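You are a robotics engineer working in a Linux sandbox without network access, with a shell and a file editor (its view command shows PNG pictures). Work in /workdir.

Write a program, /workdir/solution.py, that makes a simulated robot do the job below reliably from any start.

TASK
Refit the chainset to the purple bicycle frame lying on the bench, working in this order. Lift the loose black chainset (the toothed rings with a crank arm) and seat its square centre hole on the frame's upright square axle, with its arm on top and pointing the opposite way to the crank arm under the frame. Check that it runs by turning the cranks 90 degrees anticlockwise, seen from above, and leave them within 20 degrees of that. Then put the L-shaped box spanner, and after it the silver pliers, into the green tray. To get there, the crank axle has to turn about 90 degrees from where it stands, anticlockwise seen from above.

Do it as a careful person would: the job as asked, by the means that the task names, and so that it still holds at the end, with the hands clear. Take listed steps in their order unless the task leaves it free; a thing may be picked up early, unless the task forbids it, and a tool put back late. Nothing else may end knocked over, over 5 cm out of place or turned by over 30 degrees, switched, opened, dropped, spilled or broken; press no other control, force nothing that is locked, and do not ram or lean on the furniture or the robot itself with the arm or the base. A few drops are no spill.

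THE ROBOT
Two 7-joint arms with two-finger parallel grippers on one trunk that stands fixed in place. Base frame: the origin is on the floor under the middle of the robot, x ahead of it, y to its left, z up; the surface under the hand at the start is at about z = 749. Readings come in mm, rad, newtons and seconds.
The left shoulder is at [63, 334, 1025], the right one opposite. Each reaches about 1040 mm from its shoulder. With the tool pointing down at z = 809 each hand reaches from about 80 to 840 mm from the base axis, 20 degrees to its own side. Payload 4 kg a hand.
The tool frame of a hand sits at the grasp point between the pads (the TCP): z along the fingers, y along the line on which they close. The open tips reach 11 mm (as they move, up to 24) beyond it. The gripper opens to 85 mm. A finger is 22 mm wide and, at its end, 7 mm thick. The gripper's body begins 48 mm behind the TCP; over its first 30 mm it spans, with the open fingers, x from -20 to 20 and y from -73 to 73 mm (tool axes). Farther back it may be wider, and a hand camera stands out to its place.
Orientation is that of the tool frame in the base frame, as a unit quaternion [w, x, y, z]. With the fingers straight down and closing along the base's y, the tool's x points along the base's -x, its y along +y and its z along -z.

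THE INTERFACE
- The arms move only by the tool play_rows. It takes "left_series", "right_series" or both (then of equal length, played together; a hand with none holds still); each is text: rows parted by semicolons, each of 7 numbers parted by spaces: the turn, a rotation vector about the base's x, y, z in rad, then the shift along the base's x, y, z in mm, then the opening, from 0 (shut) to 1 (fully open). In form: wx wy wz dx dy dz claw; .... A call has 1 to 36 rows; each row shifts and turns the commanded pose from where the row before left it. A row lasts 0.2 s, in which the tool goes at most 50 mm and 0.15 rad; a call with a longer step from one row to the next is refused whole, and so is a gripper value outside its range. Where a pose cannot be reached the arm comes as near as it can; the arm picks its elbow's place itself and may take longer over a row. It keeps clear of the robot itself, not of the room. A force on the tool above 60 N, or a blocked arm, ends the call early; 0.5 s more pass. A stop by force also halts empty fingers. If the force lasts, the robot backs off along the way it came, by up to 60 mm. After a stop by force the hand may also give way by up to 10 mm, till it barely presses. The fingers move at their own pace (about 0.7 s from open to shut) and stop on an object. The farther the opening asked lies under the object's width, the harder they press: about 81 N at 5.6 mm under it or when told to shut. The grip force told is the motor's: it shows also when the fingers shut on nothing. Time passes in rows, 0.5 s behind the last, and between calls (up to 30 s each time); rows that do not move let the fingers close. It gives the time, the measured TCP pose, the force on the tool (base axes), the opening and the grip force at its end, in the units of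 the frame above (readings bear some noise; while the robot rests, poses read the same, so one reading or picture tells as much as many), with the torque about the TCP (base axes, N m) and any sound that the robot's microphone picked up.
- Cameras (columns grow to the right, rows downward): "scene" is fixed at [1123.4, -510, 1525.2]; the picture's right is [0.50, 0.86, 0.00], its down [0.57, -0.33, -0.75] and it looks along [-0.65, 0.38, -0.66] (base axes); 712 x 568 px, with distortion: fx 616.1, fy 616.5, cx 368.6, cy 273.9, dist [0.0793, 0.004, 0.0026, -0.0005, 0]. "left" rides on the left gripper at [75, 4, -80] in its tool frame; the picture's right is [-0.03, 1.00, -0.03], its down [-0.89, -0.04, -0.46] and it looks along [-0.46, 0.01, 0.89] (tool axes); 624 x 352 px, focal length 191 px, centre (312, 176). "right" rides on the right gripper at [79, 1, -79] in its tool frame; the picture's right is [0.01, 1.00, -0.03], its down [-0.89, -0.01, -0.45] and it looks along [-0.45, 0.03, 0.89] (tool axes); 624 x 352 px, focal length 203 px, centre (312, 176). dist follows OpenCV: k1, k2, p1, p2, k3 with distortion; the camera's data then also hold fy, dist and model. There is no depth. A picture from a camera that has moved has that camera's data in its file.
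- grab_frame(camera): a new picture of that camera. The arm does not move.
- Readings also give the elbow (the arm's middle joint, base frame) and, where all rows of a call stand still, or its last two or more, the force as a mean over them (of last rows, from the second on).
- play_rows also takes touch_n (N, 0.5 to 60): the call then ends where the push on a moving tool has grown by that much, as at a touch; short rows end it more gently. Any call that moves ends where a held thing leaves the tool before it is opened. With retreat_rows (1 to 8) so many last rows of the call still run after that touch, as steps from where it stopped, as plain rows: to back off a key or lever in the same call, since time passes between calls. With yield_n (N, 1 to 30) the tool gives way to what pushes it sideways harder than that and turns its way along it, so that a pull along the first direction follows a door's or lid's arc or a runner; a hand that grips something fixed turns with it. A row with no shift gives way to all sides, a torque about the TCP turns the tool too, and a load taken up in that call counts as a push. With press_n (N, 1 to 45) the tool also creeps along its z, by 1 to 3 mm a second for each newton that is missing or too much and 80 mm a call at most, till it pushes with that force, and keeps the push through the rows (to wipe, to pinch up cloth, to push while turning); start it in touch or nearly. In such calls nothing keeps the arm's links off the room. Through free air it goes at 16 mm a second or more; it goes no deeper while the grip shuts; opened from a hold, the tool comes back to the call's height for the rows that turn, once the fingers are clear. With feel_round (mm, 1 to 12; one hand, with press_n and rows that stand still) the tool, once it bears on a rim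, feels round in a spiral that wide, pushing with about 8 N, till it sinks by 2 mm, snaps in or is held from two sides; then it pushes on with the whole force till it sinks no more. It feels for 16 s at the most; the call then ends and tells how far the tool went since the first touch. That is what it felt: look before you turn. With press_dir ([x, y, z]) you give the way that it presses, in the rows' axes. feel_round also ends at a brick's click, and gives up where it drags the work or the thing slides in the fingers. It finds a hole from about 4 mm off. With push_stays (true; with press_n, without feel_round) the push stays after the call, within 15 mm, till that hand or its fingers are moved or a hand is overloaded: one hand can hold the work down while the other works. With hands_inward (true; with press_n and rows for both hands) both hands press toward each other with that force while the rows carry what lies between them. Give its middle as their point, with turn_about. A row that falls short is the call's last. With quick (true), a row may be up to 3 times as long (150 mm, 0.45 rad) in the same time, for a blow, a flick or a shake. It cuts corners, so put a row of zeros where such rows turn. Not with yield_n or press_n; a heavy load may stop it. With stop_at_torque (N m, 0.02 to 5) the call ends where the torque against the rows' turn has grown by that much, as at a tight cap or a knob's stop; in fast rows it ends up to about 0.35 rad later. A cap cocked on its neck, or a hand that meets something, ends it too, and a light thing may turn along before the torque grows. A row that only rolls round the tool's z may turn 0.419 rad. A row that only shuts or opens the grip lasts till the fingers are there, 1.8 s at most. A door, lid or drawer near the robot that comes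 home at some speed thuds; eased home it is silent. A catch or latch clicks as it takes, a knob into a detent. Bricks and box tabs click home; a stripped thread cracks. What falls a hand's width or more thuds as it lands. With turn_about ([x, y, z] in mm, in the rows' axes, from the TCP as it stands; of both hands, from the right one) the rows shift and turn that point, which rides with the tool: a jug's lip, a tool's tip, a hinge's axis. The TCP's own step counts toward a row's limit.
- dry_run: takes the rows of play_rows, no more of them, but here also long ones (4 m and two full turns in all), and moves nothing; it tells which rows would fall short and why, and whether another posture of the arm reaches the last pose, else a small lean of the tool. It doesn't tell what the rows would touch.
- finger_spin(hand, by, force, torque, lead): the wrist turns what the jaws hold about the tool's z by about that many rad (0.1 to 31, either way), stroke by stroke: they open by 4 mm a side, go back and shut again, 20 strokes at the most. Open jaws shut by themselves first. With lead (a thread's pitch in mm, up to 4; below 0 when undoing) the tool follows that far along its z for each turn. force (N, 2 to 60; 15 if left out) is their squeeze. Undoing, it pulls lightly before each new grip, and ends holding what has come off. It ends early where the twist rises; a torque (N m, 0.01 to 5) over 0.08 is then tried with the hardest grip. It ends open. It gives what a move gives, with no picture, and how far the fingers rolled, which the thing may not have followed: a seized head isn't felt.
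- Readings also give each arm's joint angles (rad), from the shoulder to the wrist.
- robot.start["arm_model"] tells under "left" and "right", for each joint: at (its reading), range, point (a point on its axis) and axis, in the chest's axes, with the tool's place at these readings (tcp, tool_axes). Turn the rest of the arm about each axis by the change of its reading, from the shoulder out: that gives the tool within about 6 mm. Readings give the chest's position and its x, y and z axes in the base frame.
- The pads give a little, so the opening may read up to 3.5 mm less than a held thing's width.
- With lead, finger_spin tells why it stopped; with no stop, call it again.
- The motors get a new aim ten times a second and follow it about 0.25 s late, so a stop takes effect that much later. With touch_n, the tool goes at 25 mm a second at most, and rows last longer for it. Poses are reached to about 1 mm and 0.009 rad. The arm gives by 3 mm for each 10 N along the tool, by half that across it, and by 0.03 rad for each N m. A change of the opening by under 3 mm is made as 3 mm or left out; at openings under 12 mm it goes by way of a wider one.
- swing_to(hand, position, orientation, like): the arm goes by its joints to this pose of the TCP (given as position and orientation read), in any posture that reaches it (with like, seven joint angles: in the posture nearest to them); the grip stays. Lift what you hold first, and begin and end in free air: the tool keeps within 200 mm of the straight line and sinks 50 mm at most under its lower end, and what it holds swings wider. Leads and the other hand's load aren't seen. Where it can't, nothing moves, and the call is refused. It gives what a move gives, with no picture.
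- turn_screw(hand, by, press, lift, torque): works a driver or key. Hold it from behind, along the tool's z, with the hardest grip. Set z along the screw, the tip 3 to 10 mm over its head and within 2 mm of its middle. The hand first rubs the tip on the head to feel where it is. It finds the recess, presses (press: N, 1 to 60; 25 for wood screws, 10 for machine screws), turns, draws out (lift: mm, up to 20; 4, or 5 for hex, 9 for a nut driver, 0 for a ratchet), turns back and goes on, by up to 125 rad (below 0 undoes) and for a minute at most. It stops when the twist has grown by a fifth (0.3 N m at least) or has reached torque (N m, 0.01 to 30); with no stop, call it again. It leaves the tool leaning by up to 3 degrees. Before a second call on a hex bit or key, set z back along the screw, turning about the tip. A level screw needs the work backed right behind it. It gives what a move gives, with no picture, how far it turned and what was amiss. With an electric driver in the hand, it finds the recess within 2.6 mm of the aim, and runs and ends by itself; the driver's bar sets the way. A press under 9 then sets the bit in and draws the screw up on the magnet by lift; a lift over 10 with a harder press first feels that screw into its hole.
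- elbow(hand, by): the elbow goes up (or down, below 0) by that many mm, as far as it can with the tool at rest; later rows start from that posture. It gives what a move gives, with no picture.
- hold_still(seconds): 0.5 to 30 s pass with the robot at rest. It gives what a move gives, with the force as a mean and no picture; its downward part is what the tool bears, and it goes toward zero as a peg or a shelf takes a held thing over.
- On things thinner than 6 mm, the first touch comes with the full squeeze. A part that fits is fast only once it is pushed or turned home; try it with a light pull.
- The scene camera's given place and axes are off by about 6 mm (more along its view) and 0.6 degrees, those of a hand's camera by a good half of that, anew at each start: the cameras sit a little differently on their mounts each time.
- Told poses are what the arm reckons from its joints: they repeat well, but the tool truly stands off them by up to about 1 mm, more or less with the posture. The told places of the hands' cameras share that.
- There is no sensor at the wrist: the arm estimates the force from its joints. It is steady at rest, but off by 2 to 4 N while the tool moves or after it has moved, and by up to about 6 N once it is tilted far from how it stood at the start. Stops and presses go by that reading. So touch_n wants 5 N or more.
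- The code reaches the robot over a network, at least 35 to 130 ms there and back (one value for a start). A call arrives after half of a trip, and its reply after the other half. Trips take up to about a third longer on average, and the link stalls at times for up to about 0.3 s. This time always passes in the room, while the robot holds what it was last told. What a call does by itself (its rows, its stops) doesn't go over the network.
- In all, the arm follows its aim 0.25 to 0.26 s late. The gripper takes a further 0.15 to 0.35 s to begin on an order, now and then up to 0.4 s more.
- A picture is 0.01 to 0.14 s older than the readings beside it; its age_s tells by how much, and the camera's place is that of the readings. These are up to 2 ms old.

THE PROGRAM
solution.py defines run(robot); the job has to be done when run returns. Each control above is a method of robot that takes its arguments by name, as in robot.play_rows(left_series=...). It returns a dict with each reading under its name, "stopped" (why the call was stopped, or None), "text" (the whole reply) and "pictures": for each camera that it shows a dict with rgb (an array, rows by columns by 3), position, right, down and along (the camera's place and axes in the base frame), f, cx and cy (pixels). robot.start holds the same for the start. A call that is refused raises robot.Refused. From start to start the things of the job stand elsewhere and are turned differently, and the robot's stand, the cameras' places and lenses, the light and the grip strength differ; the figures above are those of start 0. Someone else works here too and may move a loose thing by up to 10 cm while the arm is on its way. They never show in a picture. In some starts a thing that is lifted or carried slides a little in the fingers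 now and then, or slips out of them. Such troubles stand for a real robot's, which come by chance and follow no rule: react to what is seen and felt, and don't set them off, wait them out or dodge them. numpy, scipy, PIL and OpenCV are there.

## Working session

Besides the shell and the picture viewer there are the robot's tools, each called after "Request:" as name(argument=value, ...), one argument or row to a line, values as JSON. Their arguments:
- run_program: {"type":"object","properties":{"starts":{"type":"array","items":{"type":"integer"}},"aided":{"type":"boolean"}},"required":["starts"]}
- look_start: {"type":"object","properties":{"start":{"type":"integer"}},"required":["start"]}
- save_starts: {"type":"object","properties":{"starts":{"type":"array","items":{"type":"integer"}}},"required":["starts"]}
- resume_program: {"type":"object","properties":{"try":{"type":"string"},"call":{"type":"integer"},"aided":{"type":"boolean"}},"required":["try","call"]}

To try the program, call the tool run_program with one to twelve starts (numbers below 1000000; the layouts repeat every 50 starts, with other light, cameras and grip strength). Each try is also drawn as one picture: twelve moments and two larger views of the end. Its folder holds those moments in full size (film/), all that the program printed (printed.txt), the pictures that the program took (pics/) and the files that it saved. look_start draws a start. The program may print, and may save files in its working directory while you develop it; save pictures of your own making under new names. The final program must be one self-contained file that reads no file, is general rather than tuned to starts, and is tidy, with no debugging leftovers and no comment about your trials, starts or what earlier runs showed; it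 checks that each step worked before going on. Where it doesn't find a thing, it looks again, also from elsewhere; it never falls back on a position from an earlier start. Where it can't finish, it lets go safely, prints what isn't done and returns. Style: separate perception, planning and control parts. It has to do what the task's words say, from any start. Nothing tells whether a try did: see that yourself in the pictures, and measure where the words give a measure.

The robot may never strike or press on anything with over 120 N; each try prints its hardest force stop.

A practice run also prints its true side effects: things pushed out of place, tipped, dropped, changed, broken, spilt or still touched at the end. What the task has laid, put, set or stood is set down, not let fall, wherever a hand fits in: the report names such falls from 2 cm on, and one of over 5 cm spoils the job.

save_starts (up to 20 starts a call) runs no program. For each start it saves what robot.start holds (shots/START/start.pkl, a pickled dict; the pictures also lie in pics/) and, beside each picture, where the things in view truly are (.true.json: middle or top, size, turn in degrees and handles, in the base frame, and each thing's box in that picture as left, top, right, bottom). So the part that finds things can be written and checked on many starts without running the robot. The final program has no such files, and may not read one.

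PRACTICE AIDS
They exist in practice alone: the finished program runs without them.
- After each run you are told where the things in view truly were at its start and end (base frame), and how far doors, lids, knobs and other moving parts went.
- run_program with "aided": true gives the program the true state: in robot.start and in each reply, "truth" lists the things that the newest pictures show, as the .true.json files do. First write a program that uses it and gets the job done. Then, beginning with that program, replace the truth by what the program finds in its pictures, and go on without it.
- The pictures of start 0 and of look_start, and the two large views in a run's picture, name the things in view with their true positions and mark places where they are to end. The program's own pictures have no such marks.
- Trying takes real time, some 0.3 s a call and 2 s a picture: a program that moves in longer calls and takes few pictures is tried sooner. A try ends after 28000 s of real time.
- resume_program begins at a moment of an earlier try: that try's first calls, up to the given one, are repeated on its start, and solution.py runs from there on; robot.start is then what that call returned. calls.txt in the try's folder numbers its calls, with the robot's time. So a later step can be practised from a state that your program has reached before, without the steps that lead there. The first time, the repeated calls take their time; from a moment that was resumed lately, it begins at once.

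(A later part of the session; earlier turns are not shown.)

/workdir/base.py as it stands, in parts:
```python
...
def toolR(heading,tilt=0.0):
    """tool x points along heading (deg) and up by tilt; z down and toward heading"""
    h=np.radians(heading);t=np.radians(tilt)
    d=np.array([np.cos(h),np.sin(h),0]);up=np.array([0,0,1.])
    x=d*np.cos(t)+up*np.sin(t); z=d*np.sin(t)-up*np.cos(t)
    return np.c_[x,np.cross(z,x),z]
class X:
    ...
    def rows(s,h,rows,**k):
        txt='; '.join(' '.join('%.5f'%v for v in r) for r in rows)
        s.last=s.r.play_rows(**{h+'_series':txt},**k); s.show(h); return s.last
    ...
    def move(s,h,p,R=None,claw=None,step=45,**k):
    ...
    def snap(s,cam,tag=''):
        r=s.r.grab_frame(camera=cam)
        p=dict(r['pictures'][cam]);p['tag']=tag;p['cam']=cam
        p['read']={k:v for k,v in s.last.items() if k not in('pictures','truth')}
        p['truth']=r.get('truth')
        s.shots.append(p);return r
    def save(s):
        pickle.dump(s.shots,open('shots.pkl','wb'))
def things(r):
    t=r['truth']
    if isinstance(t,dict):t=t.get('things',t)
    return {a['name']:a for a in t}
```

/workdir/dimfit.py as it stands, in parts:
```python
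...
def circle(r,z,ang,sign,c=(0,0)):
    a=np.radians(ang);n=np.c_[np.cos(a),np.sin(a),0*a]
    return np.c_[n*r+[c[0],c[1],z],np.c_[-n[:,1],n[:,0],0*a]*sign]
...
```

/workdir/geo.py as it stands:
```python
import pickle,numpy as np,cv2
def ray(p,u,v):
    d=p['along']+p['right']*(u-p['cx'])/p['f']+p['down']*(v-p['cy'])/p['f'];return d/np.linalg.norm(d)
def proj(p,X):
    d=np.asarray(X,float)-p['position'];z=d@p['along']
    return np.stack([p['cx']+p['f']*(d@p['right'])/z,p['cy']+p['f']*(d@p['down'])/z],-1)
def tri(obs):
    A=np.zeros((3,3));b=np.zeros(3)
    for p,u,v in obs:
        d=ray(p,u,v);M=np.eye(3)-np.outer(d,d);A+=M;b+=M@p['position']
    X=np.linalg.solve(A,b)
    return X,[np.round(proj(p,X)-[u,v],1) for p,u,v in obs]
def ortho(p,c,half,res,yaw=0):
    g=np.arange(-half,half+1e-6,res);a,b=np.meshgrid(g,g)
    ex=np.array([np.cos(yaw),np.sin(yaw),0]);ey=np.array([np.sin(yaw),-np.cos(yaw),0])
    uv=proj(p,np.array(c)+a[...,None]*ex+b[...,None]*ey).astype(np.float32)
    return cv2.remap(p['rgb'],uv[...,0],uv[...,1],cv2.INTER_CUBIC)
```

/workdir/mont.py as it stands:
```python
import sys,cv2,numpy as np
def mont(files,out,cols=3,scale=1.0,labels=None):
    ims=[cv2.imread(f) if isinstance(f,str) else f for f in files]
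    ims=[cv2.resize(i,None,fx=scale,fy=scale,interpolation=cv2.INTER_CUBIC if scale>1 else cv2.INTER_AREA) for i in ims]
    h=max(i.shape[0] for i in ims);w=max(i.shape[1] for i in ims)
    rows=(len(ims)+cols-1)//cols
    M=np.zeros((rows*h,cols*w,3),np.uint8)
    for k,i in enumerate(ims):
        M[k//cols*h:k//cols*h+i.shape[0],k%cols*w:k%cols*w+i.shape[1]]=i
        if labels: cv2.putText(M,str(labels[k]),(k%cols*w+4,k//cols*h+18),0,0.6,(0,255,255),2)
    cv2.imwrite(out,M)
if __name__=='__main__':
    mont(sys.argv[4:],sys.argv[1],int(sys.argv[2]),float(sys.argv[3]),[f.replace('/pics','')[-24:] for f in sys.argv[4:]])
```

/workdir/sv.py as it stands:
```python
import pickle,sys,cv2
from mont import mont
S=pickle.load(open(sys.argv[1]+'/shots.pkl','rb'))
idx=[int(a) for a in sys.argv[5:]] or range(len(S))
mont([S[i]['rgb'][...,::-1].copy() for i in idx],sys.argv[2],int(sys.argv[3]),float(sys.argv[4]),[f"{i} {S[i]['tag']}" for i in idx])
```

View /workdir/v/a.png

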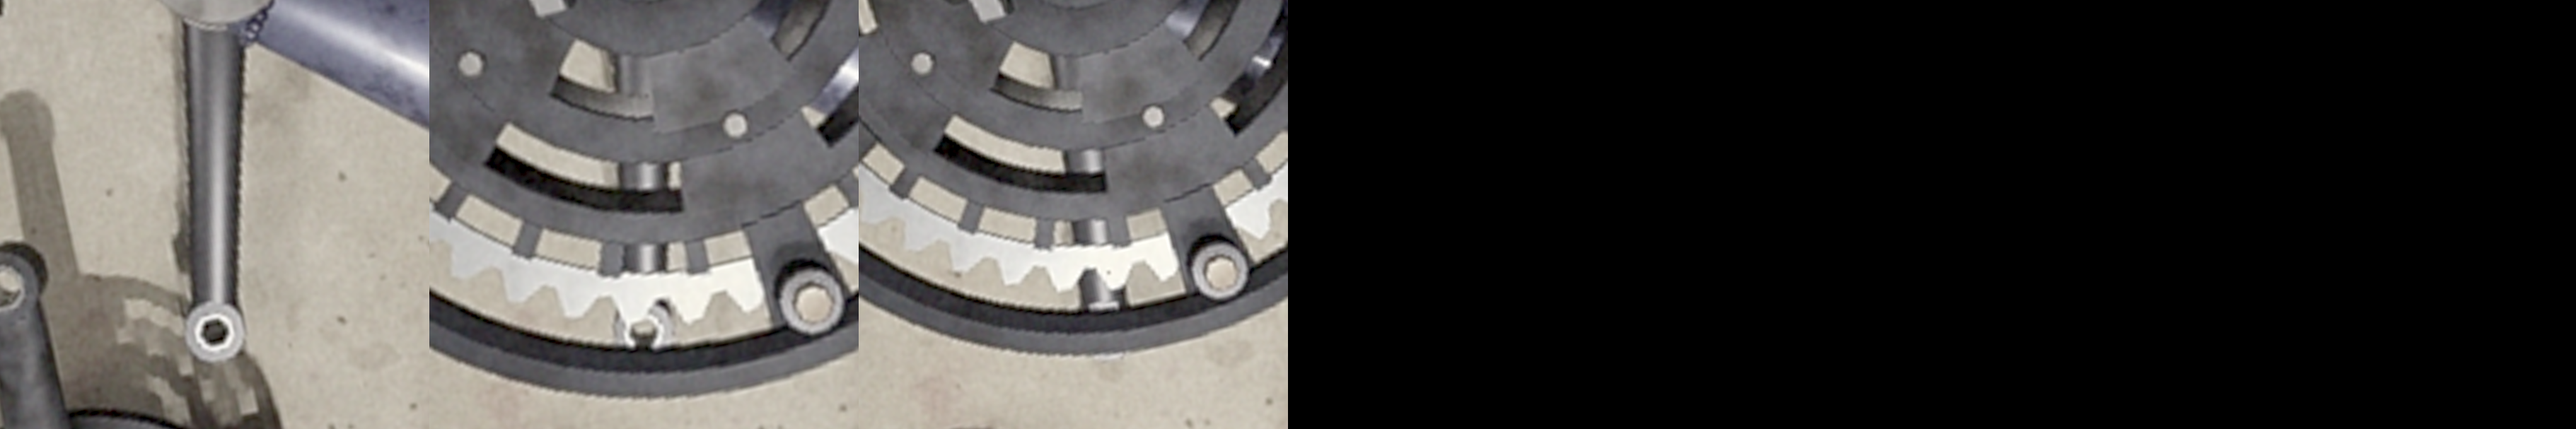

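```bash
cd /workdir && cat > e5.py <<'E'
def run(robot):
    x=X(robot);T=things(robot.start)
    def still(h,k=1,**kw): return x.rows(h,[[0]*6+[x.claw[h]]]*k,**kw)
    def look(h,p,hd,t,tag,**k): x.move(h,p,toolR(hd,t),**k);still(h);x.snap(h,tag)
    x.move('right',[480,-330,1150],toolR(90,0))
    look('right',[520,-350,1150],0,0,'R1')
    p=np.array(T['pliers']['centre']);s=np.array(T['box spanner']['centre'])
    for off in ([-60,0,70],[-60,60,70],[-60,-60,70]): look('right',p+off,0,0,'pl')
    x.move('right',s+[0,0,200])
    for off in ([-40,0,70],[-40,60,70],[20,0,70]): look('right',s+off,0,0,'sp')
    x.move('right',[400,-550,1100],toolR(-20,0))
    look('left',[600,240,1130],-90,27,'L1')
    look('left',[560,-40,1100],-80,27,'L2')
    look('left',[540,300,1150],0,0,'L3')
    for p in ([450,250,1080],[600,250,1080],[600,480,1080],[450,480,1080],[450,620,1060]): look('left',p,0,30,'fr')
    look('left',[400,400,900],0,50,'fr')
    look('left',[450,100,1000],-45,0,'hand',claw=.5);x.snap('scene')
    look('left',[450,100,1000],45,0,'hand',claw=.25);x.snap('scene')
    x.save()
E
cat base.py e5.py > solution.py
```

```text
(no output)
```

Request:
run_program(
  starts=[0],
  aided=true,
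)

```text
start 0: the program ran to its end; ended at 64 s after 59 calls; force stops 0; side effects: none; picture: runs/007_start0/film.png
truly, at the start (base frame, mm): crank axle middle [690.0, 44.0, 816.0], turned to 0.0 degrees (shut 0.0, open 360.0); box spanner middle [355.0, -220.0, 762.0], turned -94.0 degrees; tool tray middle [400.0, 300.0, 769.0], turned 100.0 degrees; pliers middle [551.0, -436.0, 754.0], turned 141.0 degrees; chainset middle [628.0, -167.0, 823.0], turned -75.0 degrees; crank bolt middle [512.0, 17.0, 761.0], turned -86.0 degrees; duct tape middle [646.0, -235.0, 773.0], turned -75.0 degrees
truly, at the end (base frame, mm): crank axle middle [690.0, 44.0, 816.0], turned to 0.0 degrees (shut 0.0, open 360.0); box spanner middle [408.0, -200.0, 762.0], turned -91.0 degrees; tool tray middle [400.0, 300.0, 769.0], turned 100.0 degrees; pliers middle [551.0, -436.0, 754.0], turned 141.0 degrees; crank bolt middle [512.0, 17.0, 761.0], turned -86.0 degrees; spare pedal middle [368.0, -665.0, 760.0], turned -1.0 degrees; swing arm middle [698.0, 326.0, 852.0], turned to -0.0 degrees (shut 0.0, open 4.0); spare pedal platform middle [367.0, -721.0, 760.0], turned to 0.0 degrees (shut 0.0, open 360.0); pliers handle middle [549.0, -444.0, 754.0], turned to -0.0 degrees (shut -6.0, open 32.0); pedal middle [525.0, -699.0, 760.0], turned 0.0 degrees; chainset middle [628.0, -167.0, 823.0], turned -75.0 degrees; pedal platform middle [526.0, -754.0, 760.0], turned to 0.0 degrees (shut 0.0, open 360.0); duct tape middle [646.0, -235.0, 773.0], turned -75.0 degrees
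truly, parts that move: crank axle turns from 0 (shut) to 360 (open) degrees: 0 at the start, 0 to 0 on the way, 0 at the end; pliers handle turns from -6 (shut) to 32 (open) degrees: -0 at the start, -0 to -0 on the way, -0 at the end; spare pedal platform turns from 0 (shut) to 360 (open) degrees: 0 at the start, 0 to 0 on the way, 0 at the end; pedal platform turns from 0 (shut) to 360 (open) degrees: 0 at the start, 0 to 0 on the way, 0 at the end; swing arm turns from 0 (shut) to 4 (open) degrees: -0 at the start, -0 to -0 on the way, -0 at the end; derailleur cage turns from 0 (shut) to 70 (open) degrees: -0 at the start, -0 to -0 on the way, -0 at the end; fifth length of chain turns from -100 (shut) to 100 (open) degrees: -0 at the start, -0 to -0 on the way, -0 at the end; sixth length of chain turns from -100 (shut) to 100 (open) degrees: -0 at the start, -0 to -0 on the way, -0 at the end
48, 1.646, -0.075, 0.777, -0.089] None []
t 42.9 left [599.8, 249.9, 1079.8] [-0.001, 0.966, -0.001, 0.258] F [1.0, 1.4, -0.6] T [-0.15, 0.02, -0.2] op 85.3 0.0 q [0.635, 0.232, 0.548, 1.648, -0.075, 0.777, -0.091] None []
move to [ 600  480 1080]
t 44.7 left [600.6, 480.7, 1080.1] [0.0, 0.966, -0.002, 0.258] F [1.4, 1.4, -1.0] T [-0.22, -0.01, -0.31] op 85.3 0.1 q [0.01, 0.281, 0.515, 1.581, -0.471, 0.881, 0.682] None []
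t 45.5 left [599.9, 480.3, 1079.9] [-0.001, 0.966, -0.001, 0.259] F [1.2, 1.9, 0.1] T [-0.31, 0.11, -0.21] op 85.3 0.0 q [0.016, 0.278, 0.517, 1.587, -0.468, 0.876, 0.675] None []
move to [ 450  480 1080]
t 47.2 left [449.3, 480.1, 1079.5] [0.002, 0.965, 0.001, 0.261] F [0.5, 1.8, -0.1] T [-0.06, 0.01, -0.26] op 85.3 0.0 q [-0.01, -0.073, 0.532, 1.951, -0.319, 0.822, 0.716] None []
t 48.0 left [450.3, 480.0, 1079.6] [0.001, 0.966, 0.0, 0.26] F [0.9, 2.2, -0.2] T [-0.12, 0.02, -0.29] op 85.3 0.0 q [-0.009, -0.07, 0.532, 1.948, -0.318, 0.826, 0.714] None []
move to [ 450  620 1060]
t 50.2 left [449.6, 619.1, 1060.4] [0.001, 0.966, 0.0, 0.26] F [-0.7, 2.0, -0.5] T [-0.31, -0.21, -0.27] op 85.3 0.1 q [-0.257, 0.22, 0.787, 1.761, -0.709, 1.038, 1.323] None []
t 51.7 left [450.0, 619.9, 1060.3] [0.002, 0.966, 0.0, 0.26] F [-0.1, 1.3, 1.1] T [-0.17, -0.01, -0.24] op 85.3 0.0 q [-0.26, 0.222, 0.787, 1.759, -0.71, 1.042, 1.325] None []
move to [400 400 900]
t 54.3 left [414.3, 468.0, 948.9] [-0.001, 0.928, 0.002, 0.373] F [0.3, 1.5, 0.4] T [-0.15, 0.14, -0.33] op 85.3 0.1 q [-0.532, 0.084, 0.264, 2.532, -1.698, 0.536, 2.334] None []
t 55.1 left [414.5, 468.3, 949.1] [-0.001, 0.928, 0.002, 0.373] F [-0.8, 1.5, -0.1] T [-0.17, -0.06, -0.32] op 85.3 0.0 q [-0.531, 0.086, 0.267, 2.532, -1.695, 0.538, 2.332] None []
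move to [ 450  100 1000]
t 59.0 left [449.9, 99.7, 1000.5] [-0.002, 0.924, -0.383, 0.0] F [2.8, 2.4, -0.8] T [-0.41, 0.43, -0.17] op 42.4 0.0 q [0.209, 0.428, -0.482, 1.517, 0.208, 1.25, 0.066] None []
t 59.8 left [450.2, 99.8, 1000.4] [0.001, 0.924, -0.384, 0.0] F [1.7, 1.4, -0.1] T [-0.28, 0.23, -0.17] op 42.4 0.0 q [0.206, 0.428, -0.482, 1.518, 0.202, 1.246, 0.073] None []
move to [ 450  100 1000]
t 63.0 left [450.2, 99.5, 1000.7] [0.0, 0.924, 0.383, 0.0] F [1.9, 1.2, -0.2] T [-0.29, 0.24, -0.08] op 21.6 0.0 q [0.445, 0.387, -0.122, 1.527, 0.049, 1.23, -1.363] None []
t 63.8 left [450.3, 99.6, 1000.6] [0.0, 0.924, 0.383, 0.0] F [1.8, 1.2, -0.3] T [-0.3, 0.23, -0.08] op 21.6 0.0 q [0.445, 0.387, -0.122, 1.525, 0.049, 1.23, -1.36] None []
```

```bash
cd /workdir && python3 sv.py runs/007_start0 v/a.png 3 1 0 1 2 4 5 6 7 8 9; python3 sv.py runs/007_start0 v/b.png 2 1.5 10 11 12 13 14 15
```

```text
(no output)
```

View /workdir/v/a.png

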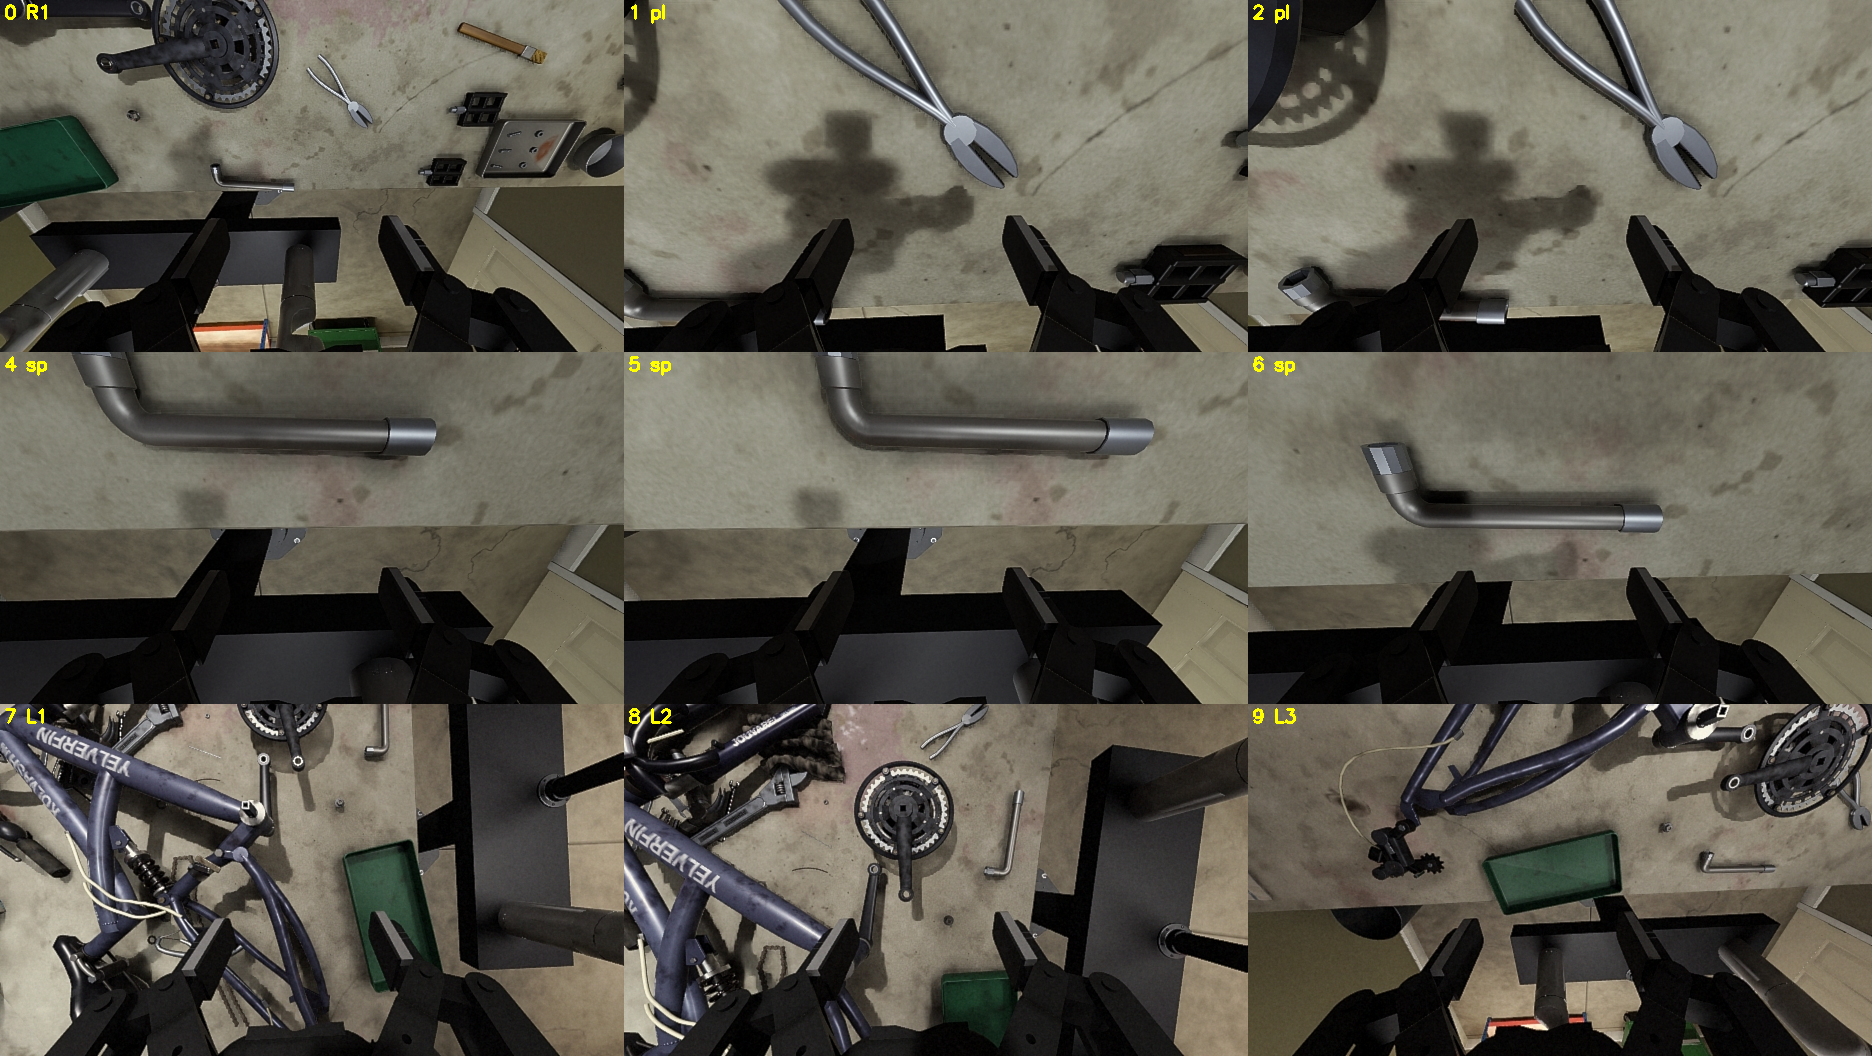

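View /workdir/v/b.png

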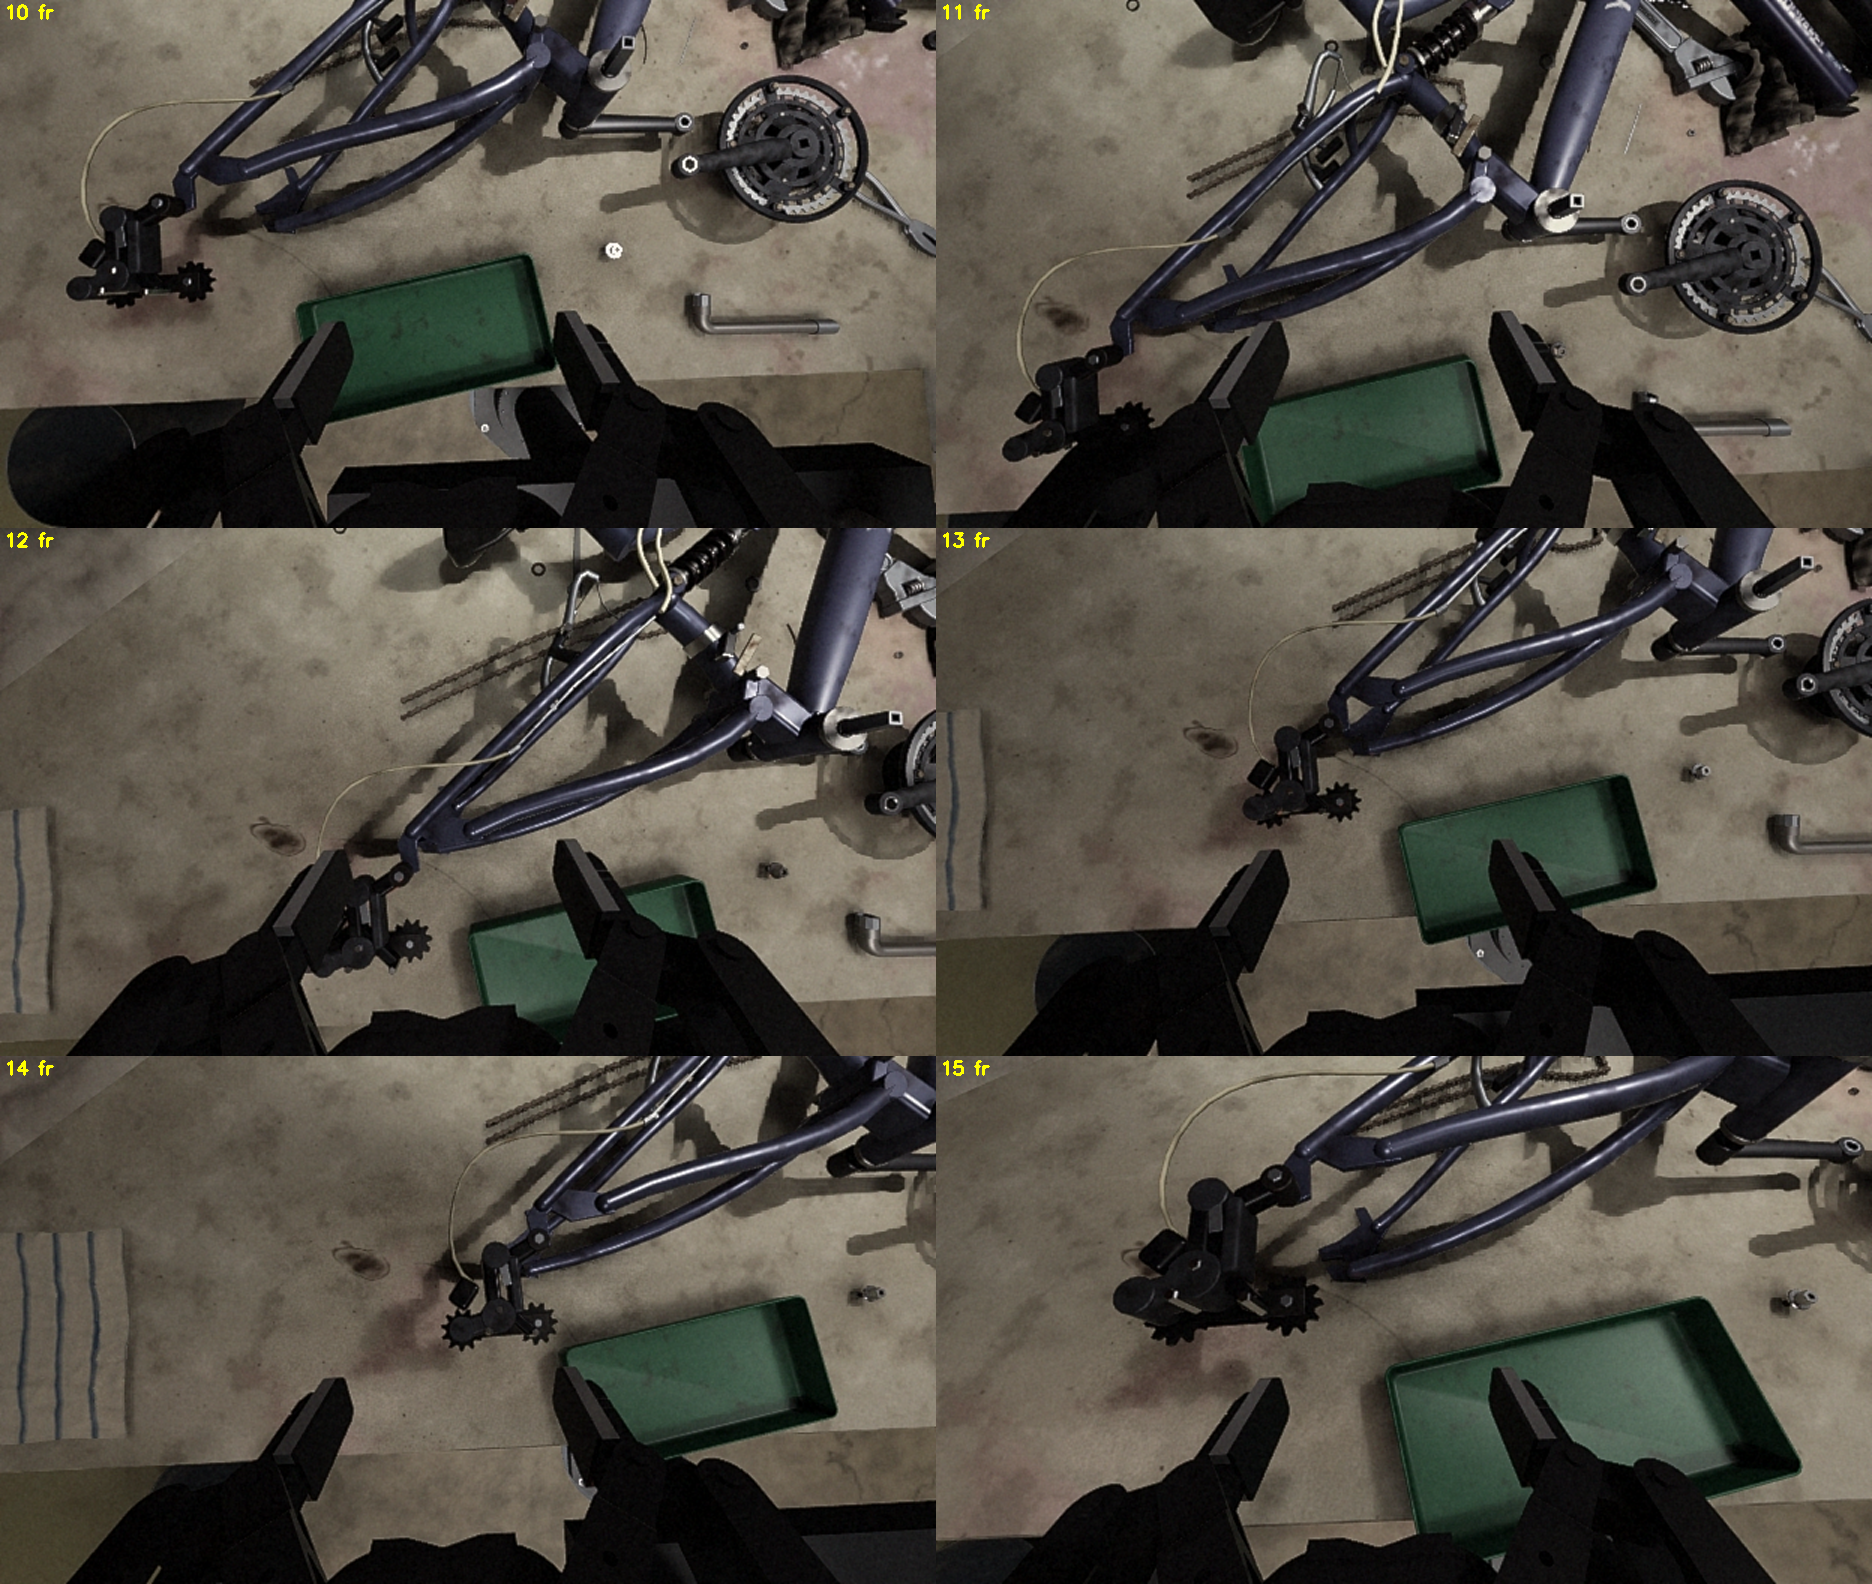

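```bash
cd /workdir && python3 - <<'E'
from geo import *
from mont import mont
np.set_printoptions(precision=0,suppress=True,linewidth=160)
S=pickle.load(open('runs/007_start0/shots.pkl','rb'))
def o(k,x,y): return (S[10+k],(x-(k%2)*936+.5)/1.5-.5,(y-(k//2)*528+.5)/1.5-.5)
ax,e=tri([o(0,628,42),o(1,1577,201),o(2,896,718),o(3,1807,562)]);print(ax)
for n,ob in dict(
 boss=[o(0,540,54),o(1,1482,189),o(2,761,707),o(3,1680,575),o(4,895,1083)],
 upend=[o(0,240,165),o(1,1185,303),o(2,471,828),o(3,1400,687),o(4,603,1203),o(5,1385,1148)],
 lowend=[o(0,293,220),o(3,1368,744),o(4,528,1269),o(5,1362,1266)],
 ssend=[o(0,187,167),o(1,1128,311),o(2,411,832),o(3,1341,692),o(4,545,1207),o(5,1307,1152)],
 hanger=[o(0,158,202),o(1,1094,359),o(2,398,877),o(3,1328,722),o(4,540,1239),o(5,1275,1174)],
 knuckle=[o(0,114,217),o(1,1050,377),o(3,1288,739),o(4,497,1256),o(5,1208,1198)],
 jockey1=[o(0,188,281),o(1,1132,427),o(2,412,944),o(3,1340,802),o(4,538,1323),o(5,1296,1306)],
 jockey2=[o(4,462,1333),o(5,1172,1322),o(3,1270,810)],
 knob=[o(0,78,291),o(1,1016,449),o(3,1254,808),o(5,1133,1302)],
 adj=[o(0,92,252),o(1,1027,409),o(3,1261,776),o(4,463,1294),o(5,1160,1250)],
 cablestop=[o(0,285,90),o(1,1225,233),o(2,515,749),o(3,1442,611),o(4,650,1118)],
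 top=[o(1,1405,62),o(2,677,581)],
 traycorner1=[o(0,530,256),o(1,1474,362),o(3,1627,775),o(4,805,1297),o(5,1707,1297)],
 traycorner2=[o(0,297,304),o(3,1399,826),o(4,562,1351),o(5,1385,1368)],
 traycorner3=[o(0,557,367),o(1,1504,480),o(3,1659,889),o(4,838,1415),o(5,1804,1470)],
).items():
    X,e=tri(ob);print(n,X-ax,np.abs(e).max())
def grid(im,half,res,step=10):
    im=im.copy()
    for g in np.arange(-half//step*step,half+1,step):
        k=int(round((g+half)/res));c=(0,255,255) if g==0 else (255,255,0) if g%(5*step)==0 else None
        for h in np.arange(-half//step*step,half+1,step):
            cv2.circle(im,(k,int(round((h+half)/res))),2 if g%(5*step)==0 and h%(5*step)==0 else 0,(0,0,255),-1)
    return im
T={t['name']:t for t in S[6]['truth']};print(T['box spanner'])
g=lambda im:(255*(im[...,::-1]/255.)**0.8).astype(np.uint8)
ims=[grid(g(ortho(S[i],[551,-436,754],120,.25,np.radians(141+90))),120,.25)[280:680] for i in (1,2,0)]+[grid(g(ortho(S[i],[408,-200,762],120,.25,np.radians(-91))),120,.25)[280:680] for i in (4,6,10)]
mont(ims,'v/a.png',2)
ims=[grid(g(ortho(S[i],ax+[150,150,-75],450,1.0)),450,1.0,20) for i in (7,11)]
mont(ims,'v/b.png',2)
E
```

```text
[685.  87. 936.]
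boss [ 30.  68. -49.] 0.8
upend [-83. 385. -48.] 3.9
lowend [-110.  428. -198.] 3.2
ssend [-85. 445. -49.] 1.6
hanger [-125.  456.  -28.] 1.1
knuckle [-140.  496.  -28.] 1.3
jockey1 [-204.  452.  -60.] 4.0
jockey2 [-210.  532.  -64.] 1.5
knob [-208.  533.  -32.] 1.3
adj [-172.  528.  -37.] 1.3
cablestop [ -7. 337. -39.] 1.2
top [176. 145. -53.] 0.5
traycorner1 [-181.   66. -149.] 1.4
traycorner2 [-238.  395. -157.] 1.4
traycorner3 [-341.   34. -150.] 2.1
{'name': 'box spanner', 'centre': [408.0, -200.0, 762.0], 'size': [209.0, 24.0, 64.0], 'yaw': -91.0, 'tilt': 95, 'foot_top_z': [746.0, 777.0]}
```

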